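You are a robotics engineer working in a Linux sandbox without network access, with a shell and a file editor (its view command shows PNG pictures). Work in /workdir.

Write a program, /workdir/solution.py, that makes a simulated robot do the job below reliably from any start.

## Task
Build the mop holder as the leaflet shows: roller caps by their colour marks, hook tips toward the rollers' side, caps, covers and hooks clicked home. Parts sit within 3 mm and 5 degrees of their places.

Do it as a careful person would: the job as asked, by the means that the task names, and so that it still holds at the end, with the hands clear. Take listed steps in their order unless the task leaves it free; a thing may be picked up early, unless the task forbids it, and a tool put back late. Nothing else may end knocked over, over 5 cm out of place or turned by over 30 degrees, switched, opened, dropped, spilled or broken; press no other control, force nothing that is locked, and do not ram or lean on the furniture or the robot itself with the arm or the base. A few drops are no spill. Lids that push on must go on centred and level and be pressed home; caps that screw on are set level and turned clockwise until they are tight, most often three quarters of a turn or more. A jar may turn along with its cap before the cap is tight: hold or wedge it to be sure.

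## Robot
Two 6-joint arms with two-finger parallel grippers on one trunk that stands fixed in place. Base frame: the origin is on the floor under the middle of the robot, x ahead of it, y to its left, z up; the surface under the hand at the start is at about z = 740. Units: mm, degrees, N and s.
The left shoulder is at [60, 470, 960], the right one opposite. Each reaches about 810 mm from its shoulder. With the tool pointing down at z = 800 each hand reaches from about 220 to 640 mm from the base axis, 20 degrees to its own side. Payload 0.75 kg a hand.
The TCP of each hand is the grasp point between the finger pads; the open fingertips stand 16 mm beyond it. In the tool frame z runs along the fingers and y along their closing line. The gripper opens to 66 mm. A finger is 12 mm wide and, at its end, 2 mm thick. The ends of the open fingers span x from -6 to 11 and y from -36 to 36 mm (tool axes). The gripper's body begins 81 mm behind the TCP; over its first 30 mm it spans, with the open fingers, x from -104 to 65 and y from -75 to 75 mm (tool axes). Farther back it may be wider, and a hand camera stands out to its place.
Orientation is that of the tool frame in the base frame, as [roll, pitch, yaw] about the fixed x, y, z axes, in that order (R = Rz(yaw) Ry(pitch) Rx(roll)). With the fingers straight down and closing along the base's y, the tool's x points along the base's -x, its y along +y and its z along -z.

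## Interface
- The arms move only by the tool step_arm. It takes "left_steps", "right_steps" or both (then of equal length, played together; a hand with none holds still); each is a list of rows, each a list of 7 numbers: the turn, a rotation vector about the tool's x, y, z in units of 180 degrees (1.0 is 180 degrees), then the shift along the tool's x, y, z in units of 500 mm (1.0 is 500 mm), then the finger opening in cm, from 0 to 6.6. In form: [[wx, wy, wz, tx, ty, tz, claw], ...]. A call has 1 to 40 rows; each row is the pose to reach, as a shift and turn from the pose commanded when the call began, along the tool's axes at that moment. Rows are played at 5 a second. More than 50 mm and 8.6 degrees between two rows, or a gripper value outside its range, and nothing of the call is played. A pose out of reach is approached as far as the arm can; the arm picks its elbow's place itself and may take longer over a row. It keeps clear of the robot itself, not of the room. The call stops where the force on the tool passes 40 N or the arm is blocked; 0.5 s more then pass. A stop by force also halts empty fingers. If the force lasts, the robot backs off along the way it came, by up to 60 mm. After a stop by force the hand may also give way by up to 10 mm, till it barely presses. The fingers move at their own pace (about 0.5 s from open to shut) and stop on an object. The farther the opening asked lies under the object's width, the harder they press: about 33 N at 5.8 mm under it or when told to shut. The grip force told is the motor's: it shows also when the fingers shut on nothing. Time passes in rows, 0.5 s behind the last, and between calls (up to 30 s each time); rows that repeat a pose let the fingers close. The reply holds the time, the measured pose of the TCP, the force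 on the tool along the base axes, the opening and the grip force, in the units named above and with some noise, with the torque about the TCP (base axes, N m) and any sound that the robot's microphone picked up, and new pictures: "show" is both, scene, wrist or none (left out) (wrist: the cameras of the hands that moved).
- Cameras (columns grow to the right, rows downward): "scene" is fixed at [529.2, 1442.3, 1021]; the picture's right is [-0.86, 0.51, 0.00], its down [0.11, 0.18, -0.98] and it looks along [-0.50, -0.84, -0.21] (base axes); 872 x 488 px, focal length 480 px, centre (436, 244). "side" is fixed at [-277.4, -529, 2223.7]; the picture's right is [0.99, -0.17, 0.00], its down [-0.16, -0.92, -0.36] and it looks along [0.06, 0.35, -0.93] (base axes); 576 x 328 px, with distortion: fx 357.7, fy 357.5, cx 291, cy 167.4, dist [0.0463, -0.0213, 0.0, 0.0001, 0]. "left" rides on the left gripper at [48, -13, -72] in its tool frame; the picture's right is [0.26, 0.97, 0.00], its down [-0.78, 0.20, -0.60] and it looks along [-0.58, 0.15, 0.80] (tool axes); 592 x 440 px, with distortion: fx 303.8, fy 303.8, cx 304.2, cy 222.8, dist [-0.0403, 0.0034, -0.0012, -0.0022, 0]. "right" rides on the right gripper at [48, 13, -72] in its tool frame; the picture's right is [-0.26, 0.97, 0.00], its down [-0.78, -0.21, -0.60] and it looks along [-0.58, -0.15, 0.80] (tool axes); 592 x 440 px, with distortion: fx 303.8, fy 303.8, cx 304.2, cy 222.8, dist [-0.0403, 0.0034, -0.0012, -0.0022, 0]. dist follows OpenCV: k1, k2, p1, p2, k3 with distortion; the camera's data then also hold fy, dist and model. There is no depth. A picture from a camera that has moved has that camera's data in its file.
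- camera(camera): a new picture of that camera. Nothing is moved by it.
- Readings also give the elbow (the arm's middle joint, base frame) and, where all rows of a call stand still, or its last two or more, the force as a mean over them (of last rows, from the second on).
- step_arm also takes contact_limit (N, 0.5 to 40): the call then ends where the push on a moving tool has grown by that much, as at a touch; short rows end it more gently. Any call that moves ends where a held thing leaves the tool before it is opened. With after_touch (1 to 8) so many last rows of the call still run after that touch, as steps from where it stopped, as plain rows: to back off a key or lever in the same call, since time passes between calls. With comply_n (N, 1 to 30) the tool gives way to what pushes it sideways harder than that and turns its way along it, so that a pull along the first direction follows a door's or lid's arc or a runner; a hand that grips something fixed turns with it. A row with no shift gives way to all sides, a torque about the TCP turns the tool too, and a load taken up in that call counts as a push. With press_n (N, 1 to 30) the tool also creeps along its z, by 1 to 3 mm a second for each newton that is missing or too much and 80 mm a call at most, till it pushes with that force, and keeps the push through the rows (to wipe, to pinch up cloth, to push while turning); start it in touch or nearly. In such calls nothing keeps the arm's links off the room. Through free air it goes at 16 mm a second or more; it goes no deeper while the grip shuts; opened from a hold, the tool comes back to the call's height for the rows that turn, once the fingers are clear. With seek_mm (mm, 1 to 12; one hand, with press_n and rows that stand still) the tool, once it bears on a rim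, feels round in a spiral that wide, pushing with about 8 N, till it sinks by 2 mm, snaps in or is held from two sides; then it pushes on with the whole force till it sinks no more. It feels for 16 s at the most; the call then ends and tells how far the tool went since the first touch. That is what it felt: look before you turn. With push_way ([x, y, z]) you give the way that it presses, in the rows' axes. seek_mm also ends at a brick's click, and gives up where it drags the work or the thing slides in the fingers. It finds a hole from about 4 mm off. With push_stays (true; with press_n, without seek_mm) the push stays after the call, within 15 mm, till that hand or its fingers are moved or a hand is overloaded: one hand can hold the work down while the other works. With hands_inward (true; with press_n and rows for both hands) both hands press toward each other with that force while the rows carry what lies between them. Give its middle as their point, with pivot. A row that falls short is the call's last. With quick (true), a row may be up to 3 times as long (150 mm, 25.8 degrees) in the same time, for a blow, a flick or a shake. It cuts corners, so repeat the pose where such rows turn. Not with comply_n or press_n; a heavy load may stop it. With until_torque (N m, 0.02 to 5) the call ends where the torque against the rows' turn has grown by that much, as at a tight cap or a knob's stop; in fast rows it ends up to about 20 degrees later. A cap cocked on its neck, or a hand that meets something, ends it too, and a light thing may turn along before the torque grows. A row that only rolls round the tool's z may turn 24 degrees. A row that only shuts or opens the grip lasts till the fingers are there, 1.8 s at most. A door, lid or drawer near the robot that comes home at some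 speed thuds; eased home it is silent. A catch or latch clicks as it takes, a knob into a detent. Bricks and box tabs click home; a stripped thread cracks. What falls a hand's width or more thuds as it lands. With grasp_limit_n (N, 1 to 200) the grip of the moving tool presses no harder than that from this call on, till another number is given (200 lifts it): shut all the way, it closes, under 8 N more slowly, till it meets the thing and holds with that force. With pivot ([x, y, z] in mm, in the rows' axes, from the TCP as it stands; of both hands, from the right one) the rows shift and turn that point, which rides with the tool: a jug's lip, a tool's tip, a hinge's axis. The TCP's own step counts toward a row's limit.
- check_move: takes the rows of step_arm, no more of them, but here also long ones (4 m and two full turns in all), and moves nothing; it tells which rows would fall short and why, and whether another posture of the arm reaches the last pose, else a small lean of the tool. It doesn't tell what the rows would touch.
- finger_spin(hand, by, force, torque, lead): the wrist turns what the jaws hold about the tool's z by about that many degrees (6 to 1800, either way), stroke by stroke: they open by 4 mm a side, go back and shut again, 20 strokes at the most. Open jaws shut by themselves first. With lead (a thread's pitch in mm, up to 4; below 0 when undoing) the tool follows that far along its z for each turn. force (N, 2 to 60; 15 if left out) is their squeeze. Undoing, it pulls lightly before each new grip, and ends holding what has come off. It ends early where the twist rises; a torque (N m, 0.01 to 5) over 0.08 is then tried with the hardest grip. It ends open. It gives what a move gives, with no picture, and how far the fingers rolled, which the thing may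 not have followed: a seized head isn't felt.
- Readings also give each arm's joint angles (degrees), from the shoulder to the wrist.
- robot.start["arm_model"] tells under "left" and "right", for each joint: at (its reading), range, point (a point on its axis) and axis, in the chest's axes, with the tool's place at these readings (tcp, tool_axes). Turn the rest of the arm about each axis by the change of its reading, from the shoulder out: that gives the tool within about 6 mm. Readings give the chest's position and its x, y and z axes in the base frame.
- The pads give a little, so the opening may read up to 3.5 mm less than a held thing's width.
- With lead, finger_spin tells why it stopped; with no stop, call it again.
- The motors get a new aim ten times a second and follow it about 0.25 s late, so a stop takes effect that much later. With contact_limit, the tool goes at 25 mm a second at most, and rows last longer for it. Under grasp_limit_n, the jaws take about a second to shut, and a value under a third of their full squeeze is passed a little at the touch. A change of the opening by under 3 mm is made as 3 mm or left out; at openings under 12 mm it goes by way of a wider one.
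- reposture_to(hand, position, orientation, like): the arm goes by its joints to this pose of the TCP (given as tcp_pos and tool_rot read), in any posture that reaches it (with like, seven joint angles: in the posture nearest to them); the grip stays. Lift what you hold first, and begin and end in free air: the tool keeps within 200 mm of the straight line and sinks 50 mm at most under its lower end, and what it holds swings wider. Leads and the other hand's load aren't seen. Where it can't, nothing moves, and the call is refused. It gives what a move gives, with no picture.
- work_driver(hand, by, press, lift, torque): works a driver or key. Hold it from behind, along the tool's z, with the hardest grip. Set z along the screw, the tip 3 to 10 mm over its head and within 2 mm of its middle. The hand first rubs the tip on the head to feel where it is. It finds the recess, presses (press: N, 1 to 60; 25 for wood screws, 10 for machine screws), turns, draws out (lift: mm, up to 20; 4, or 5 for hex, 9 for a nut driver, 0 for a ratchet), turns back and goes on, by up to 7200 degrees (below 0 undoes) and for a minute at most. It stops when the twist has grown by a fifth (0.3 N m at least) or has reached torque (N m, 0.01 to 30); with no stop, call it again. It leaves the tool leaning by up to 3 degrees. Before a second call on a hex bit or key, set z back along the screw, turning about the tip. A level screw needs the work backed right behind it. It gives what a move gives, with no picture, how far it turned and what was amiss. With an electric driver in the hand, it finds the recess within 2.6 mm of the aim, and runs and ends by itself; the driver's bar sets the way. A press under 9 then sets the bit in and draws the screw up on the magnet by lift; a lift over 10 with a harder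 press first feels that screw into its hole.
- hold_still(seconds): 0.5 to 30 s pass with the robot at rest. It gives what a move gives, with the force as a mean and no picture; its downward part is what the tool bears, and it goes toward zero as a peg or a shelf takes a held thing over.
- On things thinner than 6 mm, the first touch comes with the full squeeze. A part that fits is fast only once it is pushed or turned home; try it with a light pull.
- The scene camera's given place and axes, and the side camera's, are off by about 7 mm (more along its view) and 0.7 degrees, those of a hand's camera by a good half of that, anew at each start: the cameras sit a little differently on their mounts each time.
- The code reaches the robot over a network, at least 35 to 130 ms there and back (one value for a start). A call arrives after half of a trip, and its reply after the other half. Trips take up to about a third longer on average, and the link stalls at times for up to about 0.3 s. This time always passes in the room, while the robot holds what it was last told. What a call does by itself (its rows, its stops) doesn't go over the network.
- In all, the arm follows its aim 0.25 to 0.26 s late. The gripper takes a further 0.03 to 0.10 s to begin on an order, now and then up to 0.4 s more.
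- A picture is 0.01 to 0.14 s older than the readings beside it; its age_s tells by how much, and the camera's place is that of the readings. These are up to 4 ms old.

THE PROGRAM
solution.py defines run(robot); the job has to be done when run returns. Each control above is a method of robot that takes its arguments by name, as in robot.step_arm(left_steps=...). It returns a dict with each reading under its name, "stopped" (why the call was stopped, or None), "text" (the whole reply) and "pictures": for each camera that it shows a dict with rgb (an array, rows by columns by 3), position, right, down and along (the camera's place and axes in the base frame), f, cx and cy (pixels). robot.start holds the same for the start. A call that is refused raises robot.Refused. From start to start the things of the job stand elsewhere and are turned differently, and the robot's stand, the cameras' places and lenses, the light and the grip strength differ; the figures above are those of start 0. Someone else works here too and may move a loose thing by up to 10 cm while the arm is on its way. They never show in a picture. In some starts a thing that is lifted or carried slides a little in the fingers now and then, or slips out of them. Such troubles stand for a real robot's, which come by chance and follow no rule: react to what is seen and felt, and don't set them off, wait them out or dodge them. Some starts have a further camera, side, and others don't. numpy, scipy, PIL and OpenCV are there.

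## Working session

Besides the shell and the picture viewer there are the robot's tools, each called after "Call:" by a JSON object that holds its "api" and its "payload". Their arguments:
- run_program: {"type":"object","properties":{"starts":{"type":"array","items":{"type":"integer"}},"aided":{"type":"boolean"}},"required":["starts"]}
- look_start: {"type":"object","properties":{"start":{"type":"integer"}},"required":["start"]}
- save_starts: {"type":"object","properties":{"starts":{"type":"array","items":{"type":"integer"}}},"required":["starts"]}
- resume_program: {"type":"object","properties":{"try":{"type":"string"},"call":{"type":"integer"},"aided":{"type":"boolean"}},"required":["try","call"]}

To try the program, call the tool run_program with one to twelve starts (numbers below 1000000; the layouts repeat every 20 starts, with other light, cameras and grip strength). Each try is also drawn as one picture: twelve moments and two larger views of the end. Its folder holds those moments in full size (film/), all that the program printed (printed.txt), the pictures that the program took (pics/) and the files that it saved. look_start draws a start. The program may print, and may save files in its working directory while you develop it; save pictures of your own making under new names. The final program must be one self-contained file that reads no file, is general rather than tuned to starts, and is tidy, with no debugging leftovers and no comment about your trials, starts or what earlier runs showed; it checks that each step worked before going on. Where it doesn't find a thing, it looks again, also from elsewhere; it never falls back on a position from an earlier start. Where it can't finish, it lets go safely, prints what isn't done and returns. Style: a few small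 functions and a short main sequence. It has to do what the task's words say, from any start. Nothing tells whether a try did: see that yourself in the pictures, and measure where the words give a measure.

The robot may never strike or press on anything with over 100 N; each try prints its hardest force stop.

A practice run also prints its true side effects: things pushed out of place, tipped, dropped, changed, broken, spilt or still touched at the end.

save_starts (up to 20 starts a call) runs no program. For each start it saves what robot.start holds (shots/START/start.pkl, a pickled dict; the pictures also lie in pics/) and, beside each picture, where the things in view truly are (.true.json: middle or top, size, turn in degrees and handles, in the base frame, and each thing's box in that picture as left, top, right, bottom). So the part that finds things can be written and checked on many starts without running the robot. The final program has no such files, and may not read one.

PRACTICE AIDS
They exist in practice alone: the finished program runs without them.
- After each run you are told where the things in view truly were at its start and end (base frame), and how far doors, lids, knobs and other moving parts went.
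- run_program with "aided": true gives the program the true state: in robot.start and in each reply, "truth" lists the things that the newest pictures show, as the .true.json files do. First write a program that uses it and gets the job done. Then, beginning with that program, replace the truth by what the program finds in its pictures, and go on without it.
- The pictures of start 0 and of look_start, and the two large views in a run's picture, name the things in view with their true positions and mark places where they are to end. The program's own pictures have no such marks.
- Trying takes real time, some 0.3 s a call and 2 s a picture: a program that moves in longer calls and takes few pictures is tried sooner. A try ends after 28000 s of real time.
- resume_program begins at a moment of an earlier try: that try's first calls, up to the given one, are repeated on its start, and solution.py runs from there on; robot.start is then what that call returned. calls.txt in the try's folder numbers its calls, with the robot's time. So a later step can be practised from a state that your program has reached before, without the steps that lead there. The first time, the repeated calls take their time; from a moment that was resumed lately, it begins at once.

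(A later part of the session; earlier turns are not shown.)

View /workdir/v/a.png

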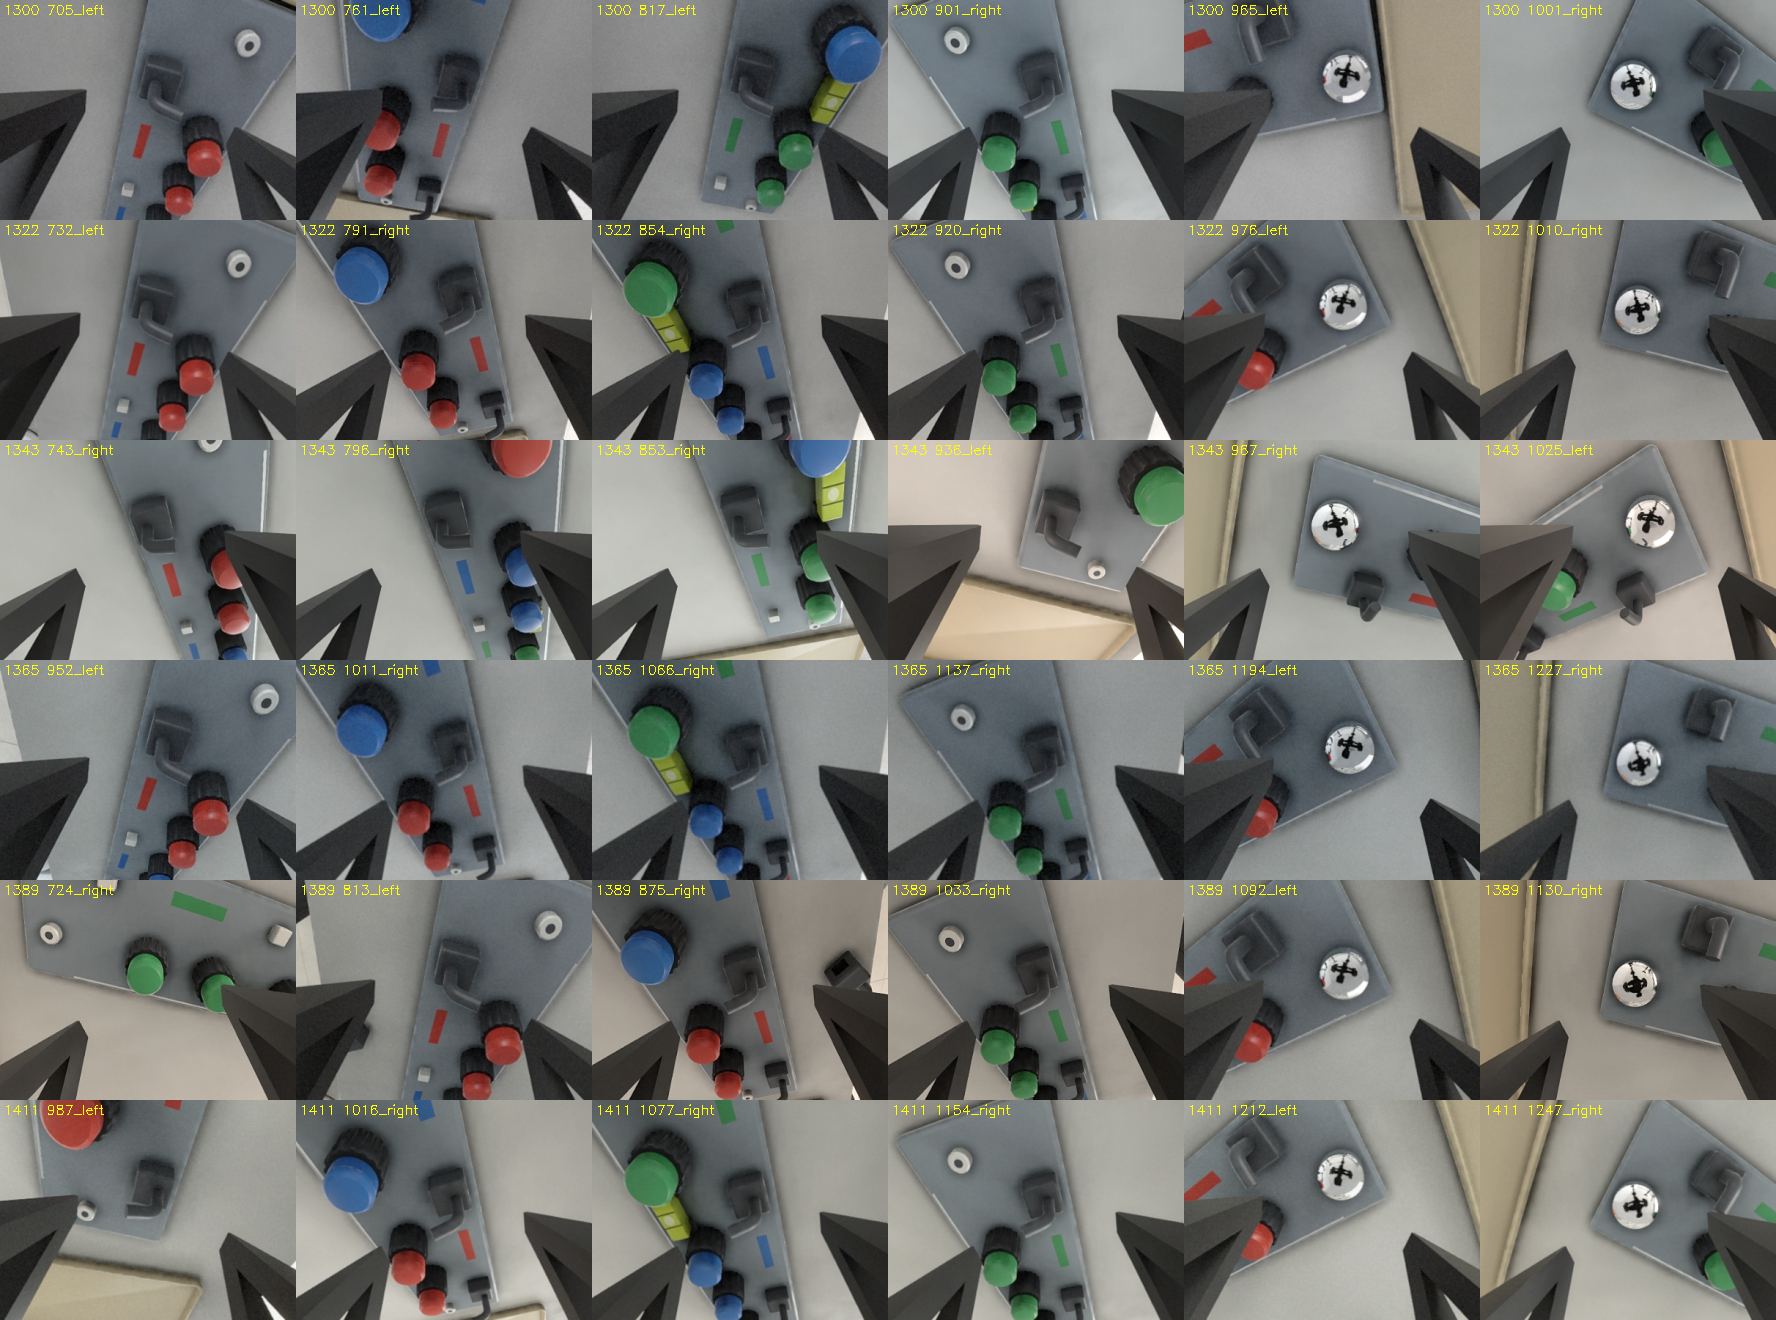

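View /workdir/v/b.png

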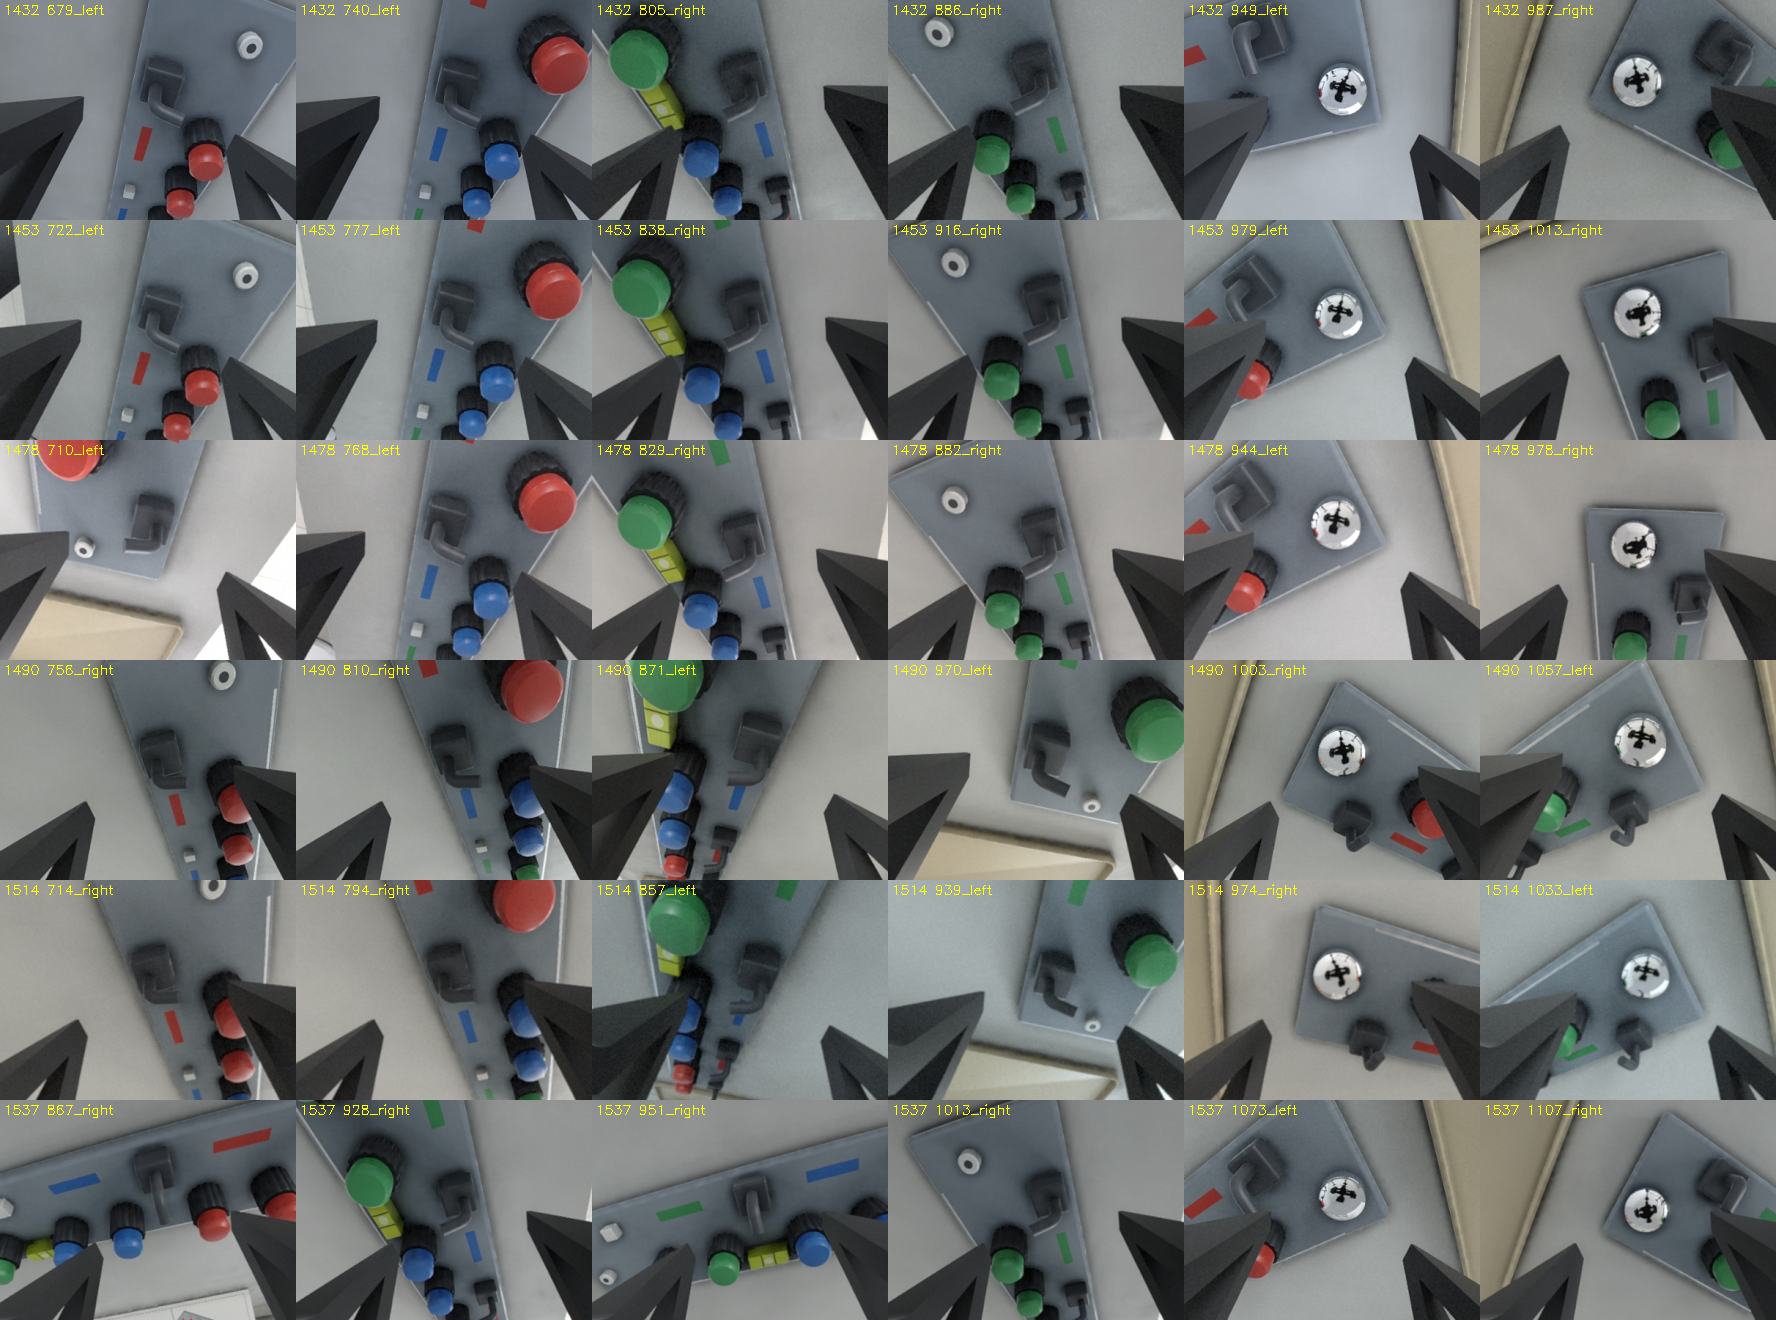

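```bash
cd /workdir && for d in runs/038_*; do echo "$d $(grep reposture $d/calls.txt | tail -n +3 | tr '\n' ';')"; done
for d in runs/038_start{1411,1365,1389,1537,1490,1300}; do echo $d; ls $d/pics/*.png | xargs -n1 basename | grep -E "left|right" | sort -n | sed 's/_left.png/L/;s/_right.png/R/' | tr '\n' ' '; echo; done
```

```text
runs/038_start1300 
runs/038_start1322 
runs/038_start1343 
runs/038_start1365 
runs/038_start1389 822 1063.1 s reposture_to;829 1068.9 s reposture_to;840 1083.0 s reposture_to;
runs/038_start1411 533 666.0 s reposture_to;
runs/038_start1432 
runs/038_start1453 
runs/038_start1478 
runs/038_start1490 
runs/038_start1514 
runs/038_start1537 
runs/038_start1411
000L 000R 003R 007R 009R 012R 014R 015L 020L 023L 025L 028L 031L 035R 037R 040R 042R 045L 050R 067L 071R 075L 078L 080L 083L 085R 088R 090R 092R 095R 104R 123R 127L 135L 166L 168L 178L 206L 209L 219L 248L 251L 259L 285L 287L 294L 308L 312R 319R 349R 352L 361L 376L 380R 389R 418R 421L 429L 454L 456L 463L 485L 487L 498L 519L 521L 529L 551L 553L 564L 588L 592R 607R 610L 620L 633L 637R 645R 667R 670L 672L 674L 676L 678L 680L 682L 684L 687R 689R 691R 693R 695R 697R 699R 701R 703L 705L 707L 709L 711R 713R 715R 718R 720L 722L 724L 726L 728L 730L 732L 734L 736R 738R 740R 742R 744R 746R 749R 751R 753L 755L 757L 759L 761R 763R 765R 767R 769L 771L 774R 781R 798R 813R 832R 843R 847R 849R 851R 874R 887R 891R 900R 926R 928R 937R 948R 952L 961L 987L 990R 997R 1016R 1021R 1029R 1040R 1043R 1051R 1077R 1079R 1086R 1097R 1100R 1109R 1121R 1125R 1132R 1154R 1156R 1164R 1177R 1181L 1188L 1212L 1215R 1224R 1247R 
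runs/038_start1365
000L 000R 003R 007R 009R 012R 014R 015L 020L 023L 025L 028L 031L 035R 038L 043R 045R 069L 074L 079R 081L 084L 092R 094R 107L 112R 116L 119L 121L 123L 126R 128R 130R 133R 135R 146R 168R 171L 175L 186L 188L 217L 219L 228L 260L 263L 272L 298L 300L 309L 323L 327R 329R 337R 339R 360R 382R 405R 419R 423R 426R 429R 436R 459R 462L 471L 483L 487R 491R 500R 527R 530L 538L 552L 556R 558R 567R 598R 601L 609L 612L 614L 637L 639L 648L 668L 670L 680L 702L 704L 714L 727L 731R 734R 744R 748R 750R 777R 780L 789L 802L 805L 816L 831L 836R 843R 865R 867R 875R 897R 899R 906R 917R 921L 928L 930L 952L 956R 965R 978R 981R 989R 991R 1011R 1013R 1019R 1031R 1034R 1041R 1066R 1069L 1071L 1073L 1075L 1077L 1079L 1081L 1083L 1085R 1087R 1098R 1109R 1112R 1119R 1137R 1139R 1146R 1158R 1162L 1171L 1174L 1176L 1194L 1197R 1203R 1205R 1227R 
runs/038_start1389
000L 000R 003R 007R 009R 012R 014R 015L 020L 023L 025L 028L 031L 035R 038L 046R 048R 077L 081R 085L 094R 109L 114R 118L 120L 123L 125L 128R 130R 132R 135R 137R 145R 162R 166L 174L 199L 201L 215L 241L 243L 255L 279L 281L 291L 313L 316L 327L 338L 342R 355R 383R 386L 396L 407L 412R 422R 445R 448L 460L 481L 483L 490L 507L 509L 520L 543L 545L 552L 572L 588L 611L 613L 622L 633L 638R 647R 668R 671L 678L 690L 694R 706R 724R 726R 735R 746R 749R 759R 772R 776L 787L 813L 816R 825R 836R 840R 848R 875R 879L 893L 895L 908L 917L 922R 931R 947R 949R 958R 970R 973R 984R 996R 999R 1009R 1033R 1035R 1044R 1054R 1058L 1069L 1092L 1096R 1104R 1130R 
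runs/038_start1537
000L 000R 003R 007R 009R 012R 014R 015L 020L 023L 025L 029L 032L 036R 039L 045R 076L 080R 085L 088L 090L 093L 095R 098R 100R 102R 105R 116R 139R 143L 155L 178L 181L 191L 223L 226L 236L 259L 261L 271L 284L 288R 296R 319R 322L 331L 342L 347R 354R 386R 389L 395L 407L 411R 422R 450R 454L 464L 489L 491L 500L 523L 525L 539L 564L 566L 574L 585L 590R 598R 617R 621L 633L 645L 650R 660R 686R 690L 701L 714L 718R 729R 754R 756R 765R 775R 779L 787L 812L 816R 826R 847R 849R 867R 869R 879R 890R 892R 900R 928R 930R 951R 953R 968R 979R 982R 990R 1013R 1015R 1025R 1037R 1041L 1050L 1073L 1078R 1086R 1107R 
runs/038_start1490
000L 000R 003R 007R 009R 011R 014R 015L 020L 022L 025L 027L 031L 033R 036L 044R 066L 070R 074L 077L 079L 082L 084R 087R 089R 092R 095R 105R 123R 128L 140L 152L 157R 169R 198R 201L 213L 225L 230R 240R 267R 271L 282L 305L 308L 315L 342L 344L 354L 382L 384L 391L 413L 415L 426L 439L 444R 451R 478R 481L 491L 502L 506R 516R 536R 540L 548L 570L 572L 579L 608L 610L 618L 644L 646L 663L 666L 676L 701L 705R 714R 725R 728R 738R 756R 758R 764R 776R 779R 788R 810R 812R 825R 835R 840L 848L 871L 874L 876L 878L 881L 883L 885L 887L 889L 891R 893R 895R 897R 899R 901R 903R 905R 907L 909L 911L 913L 915R 917R 926R 937R 941L 951L 970L 974R 983R 1003R 1005R 1014R 1026R 1030L 1038L 1057L 
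runs/038_start1300
000L 000R 003R 007R 009R 012R 014R 015L 020L 022L 025L 028L 031L 034L 036L 039R 041R 044L 051R 084L 088R 094L 096L 099L 101L 104R 106R 109R 111R 114R 124R 138R 143L 152L 173L 176L 186L 212L 214L 225L 248L 251L 263L 289L 292L 300L 332L 334L 344L 370L 372L 381L 410L 412L 422L 447L 449L 457L 484L 486L 498L 501L 510L 532L 534L 536L 538L 550L 570L 573L 580L 601L 604L 613L 640L 643R 646R 650R 656R 667R 672L 680L 705L 709R 720R 731R 735L 744L 761L 764R 774R 784R 788L 797L 817L 820R 828R 841R 844R 851R 862R 865R 874R 901R 903R 911R 923R 928L 939L 965L 967R 977R 1001R 
```

```bash
cd /workdir && cat > /tmp/seq.py <<'EOF'
import sys, glob, os, cv2, numpy as np
ims=[]
for a in sys.argv[2:]:
    if 'start' in a: d='runs/'+a; continue
    lo,hi=map(int,(a.split('-')+[a])[:2])
    for f in sorted(glob.glob(d+'/pics/*.png'), key=lambda f:int(os.path.basename(f).split('_')[0])):
        if lo<=int(os.path.basename(f).split('_')[0])<=hi and ('left' in f or 'right' in f):
            im=cv2.resize((255*(cv2.imread(f)/255.)**.8).astype(np.uint8),(296,220),interpolation=cv2.INTER_AREA)
            cv2.putText(im,d[-4:]+' '+os.path.basename(f)[:-4],(3,14),0,.45,(0,255,255),1); ims.append(im)
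ims+=[ims[0]*0]*(-len(ims)%6)
cv2.imwrite(sys.argv[1],np.vstack([np.hstack(ims[k:k+6]) for k in range(0,len(ims),6)]))
EOF
python3 /tmp/seq.py v/a.png 038_start1411 553-610 667-676 769-928; python3 /tmp/seq.py v/b.png 038_start1389 816-1009
```

```text
(no output)
```

View /workdir/v/a.png

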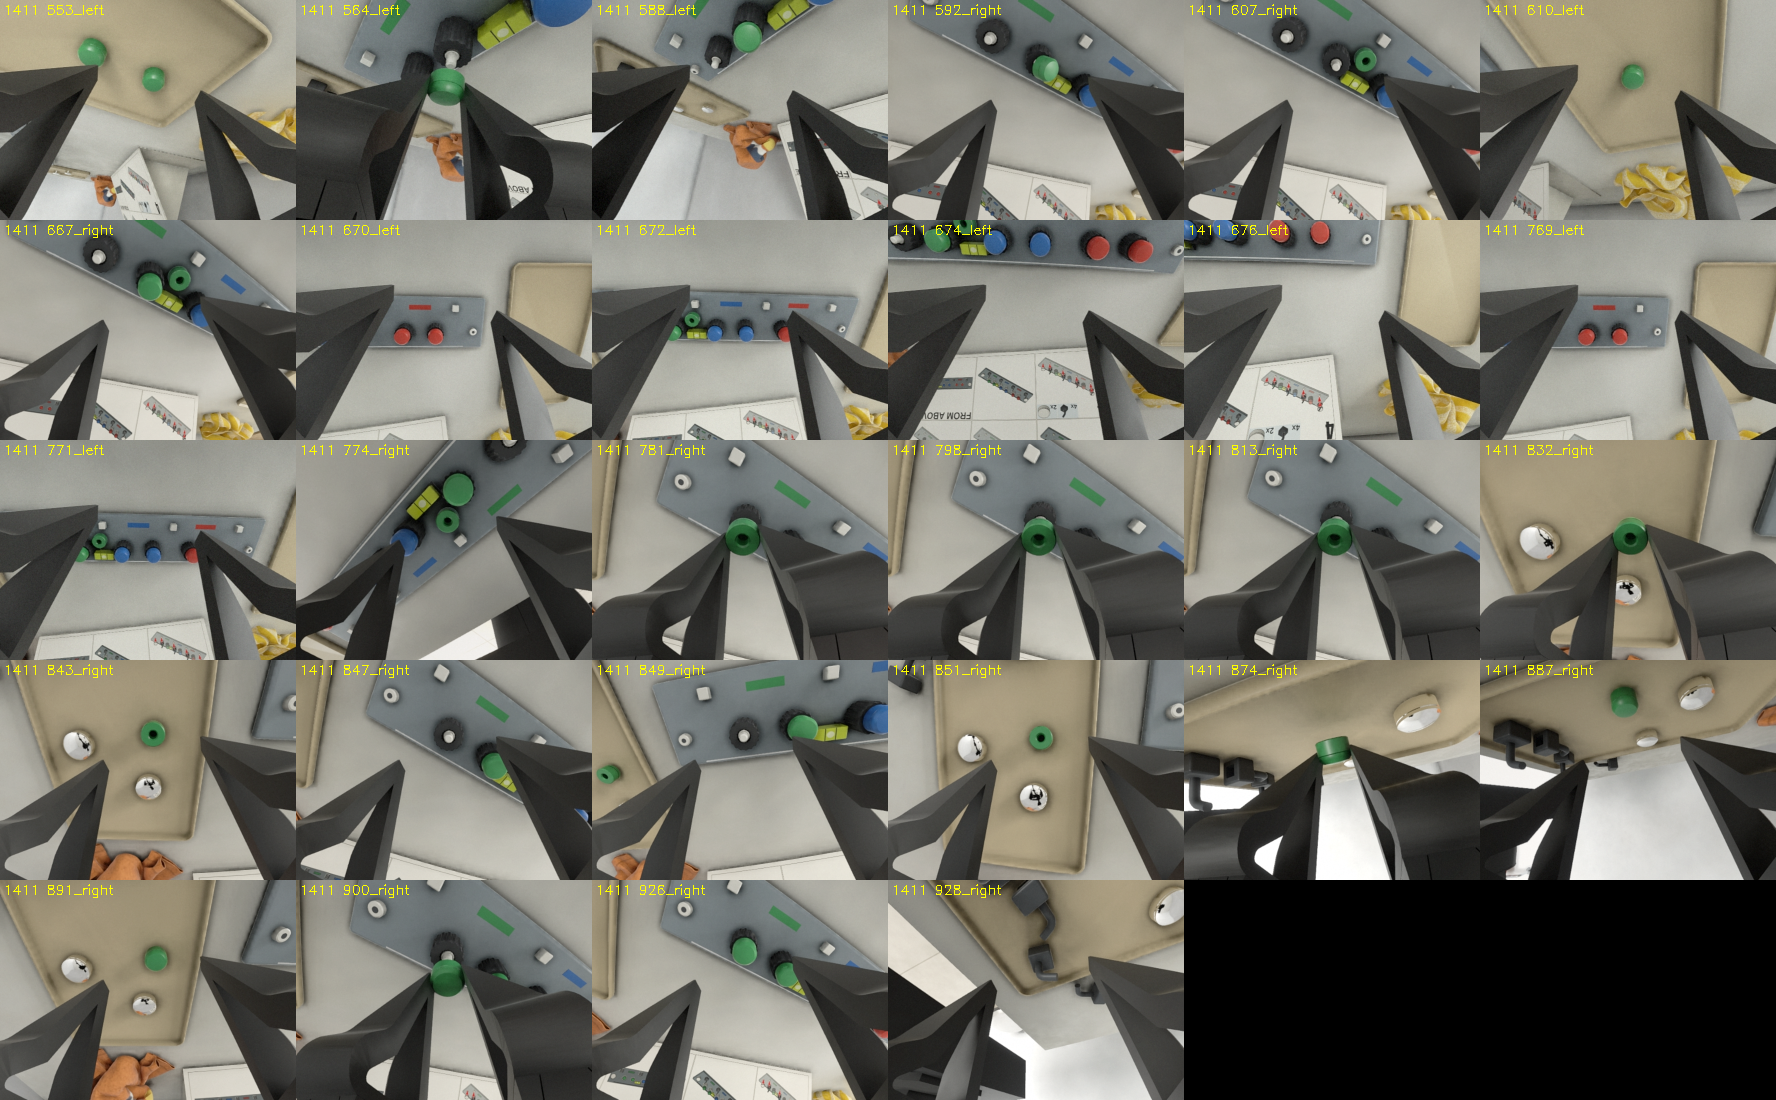

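View /workdir/v/b.png

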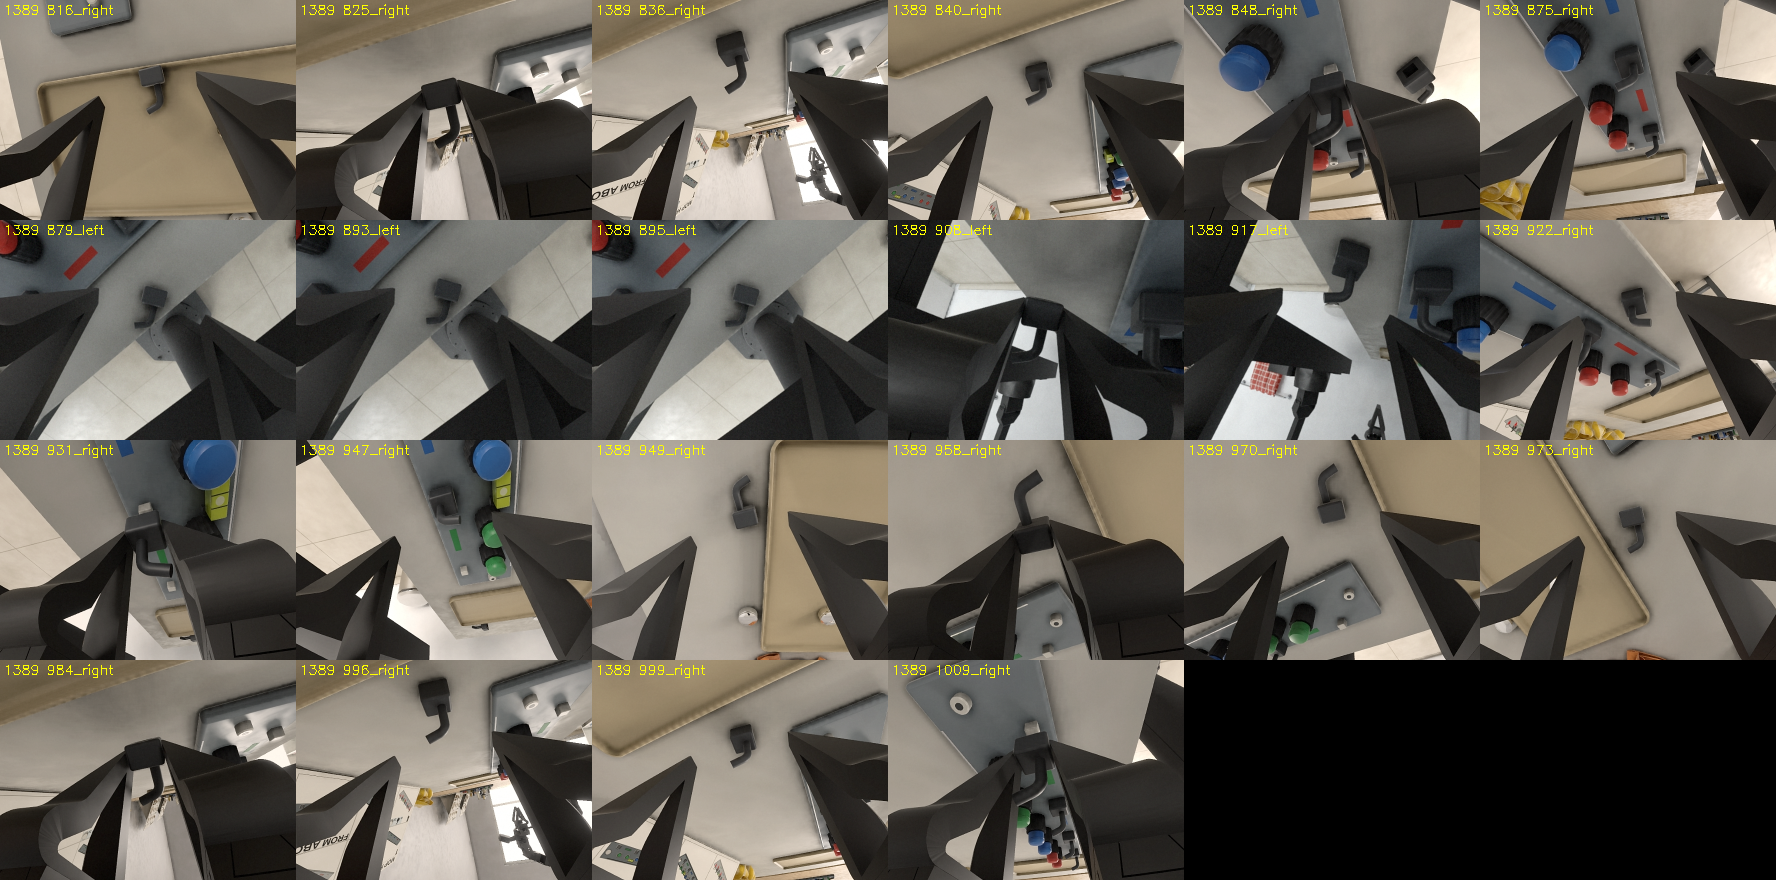

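```bash
cd /workdir && python3 /tmp/seq.py v/a.png 038_start1389 726-813 038_start1365 38-112 ; python3 /tmp/seq.py v/b.png 038_start1365 133-175 329-436 556-614; sed -n '528,536p;818,842p' runs/038_start1411/calls.txt | head -9; sed -n '816,843p' runs/038_start1389/calls.txt | tr '\n' ';'
```

```text
528 661.0 s step_arm
529 661.9 s step_arm
530 662.6 s step_arm
531 664.4 s step_arm
532 665.2 s step_arm
533 666.0 s reposture_to
534 667.6 s step_arm
535 668.6 s step_arm
536 670.6 s step_arm
816 1044.1 s camera;817 1049.5 s step_arm;818 1057.9 s step_arm;819 1057.9 s camera;820 1060.7 s step_arm;821 1062.3 s step_arm;822 1063.1 s reposture_to;823 1064.0 s step_arm;824 1064.8 s step_arm;825 1065.6 s step_arm;826 1066.4 s step_arm;827 1067.1 s step_arm;828 1067.9 s step_arm;829 1068.9 s reposture_to;830 1069.9 s step_arm;831 1071.9 s step_arm;832 1073.1 s step_arm;833 1073.1 s camera;834 1076.3 s step_arm;835 1076.4 s camera;836 1079.1 s step_arm;837 1079.9 s step_arm;838 1081.5 s step_arm;839 1082.3 s step_arm;840 1083.0 s reposture_to;841 1083.8 s step_arm;842 1084.6 s step_arm;843 1085.4 s step_arm;
```

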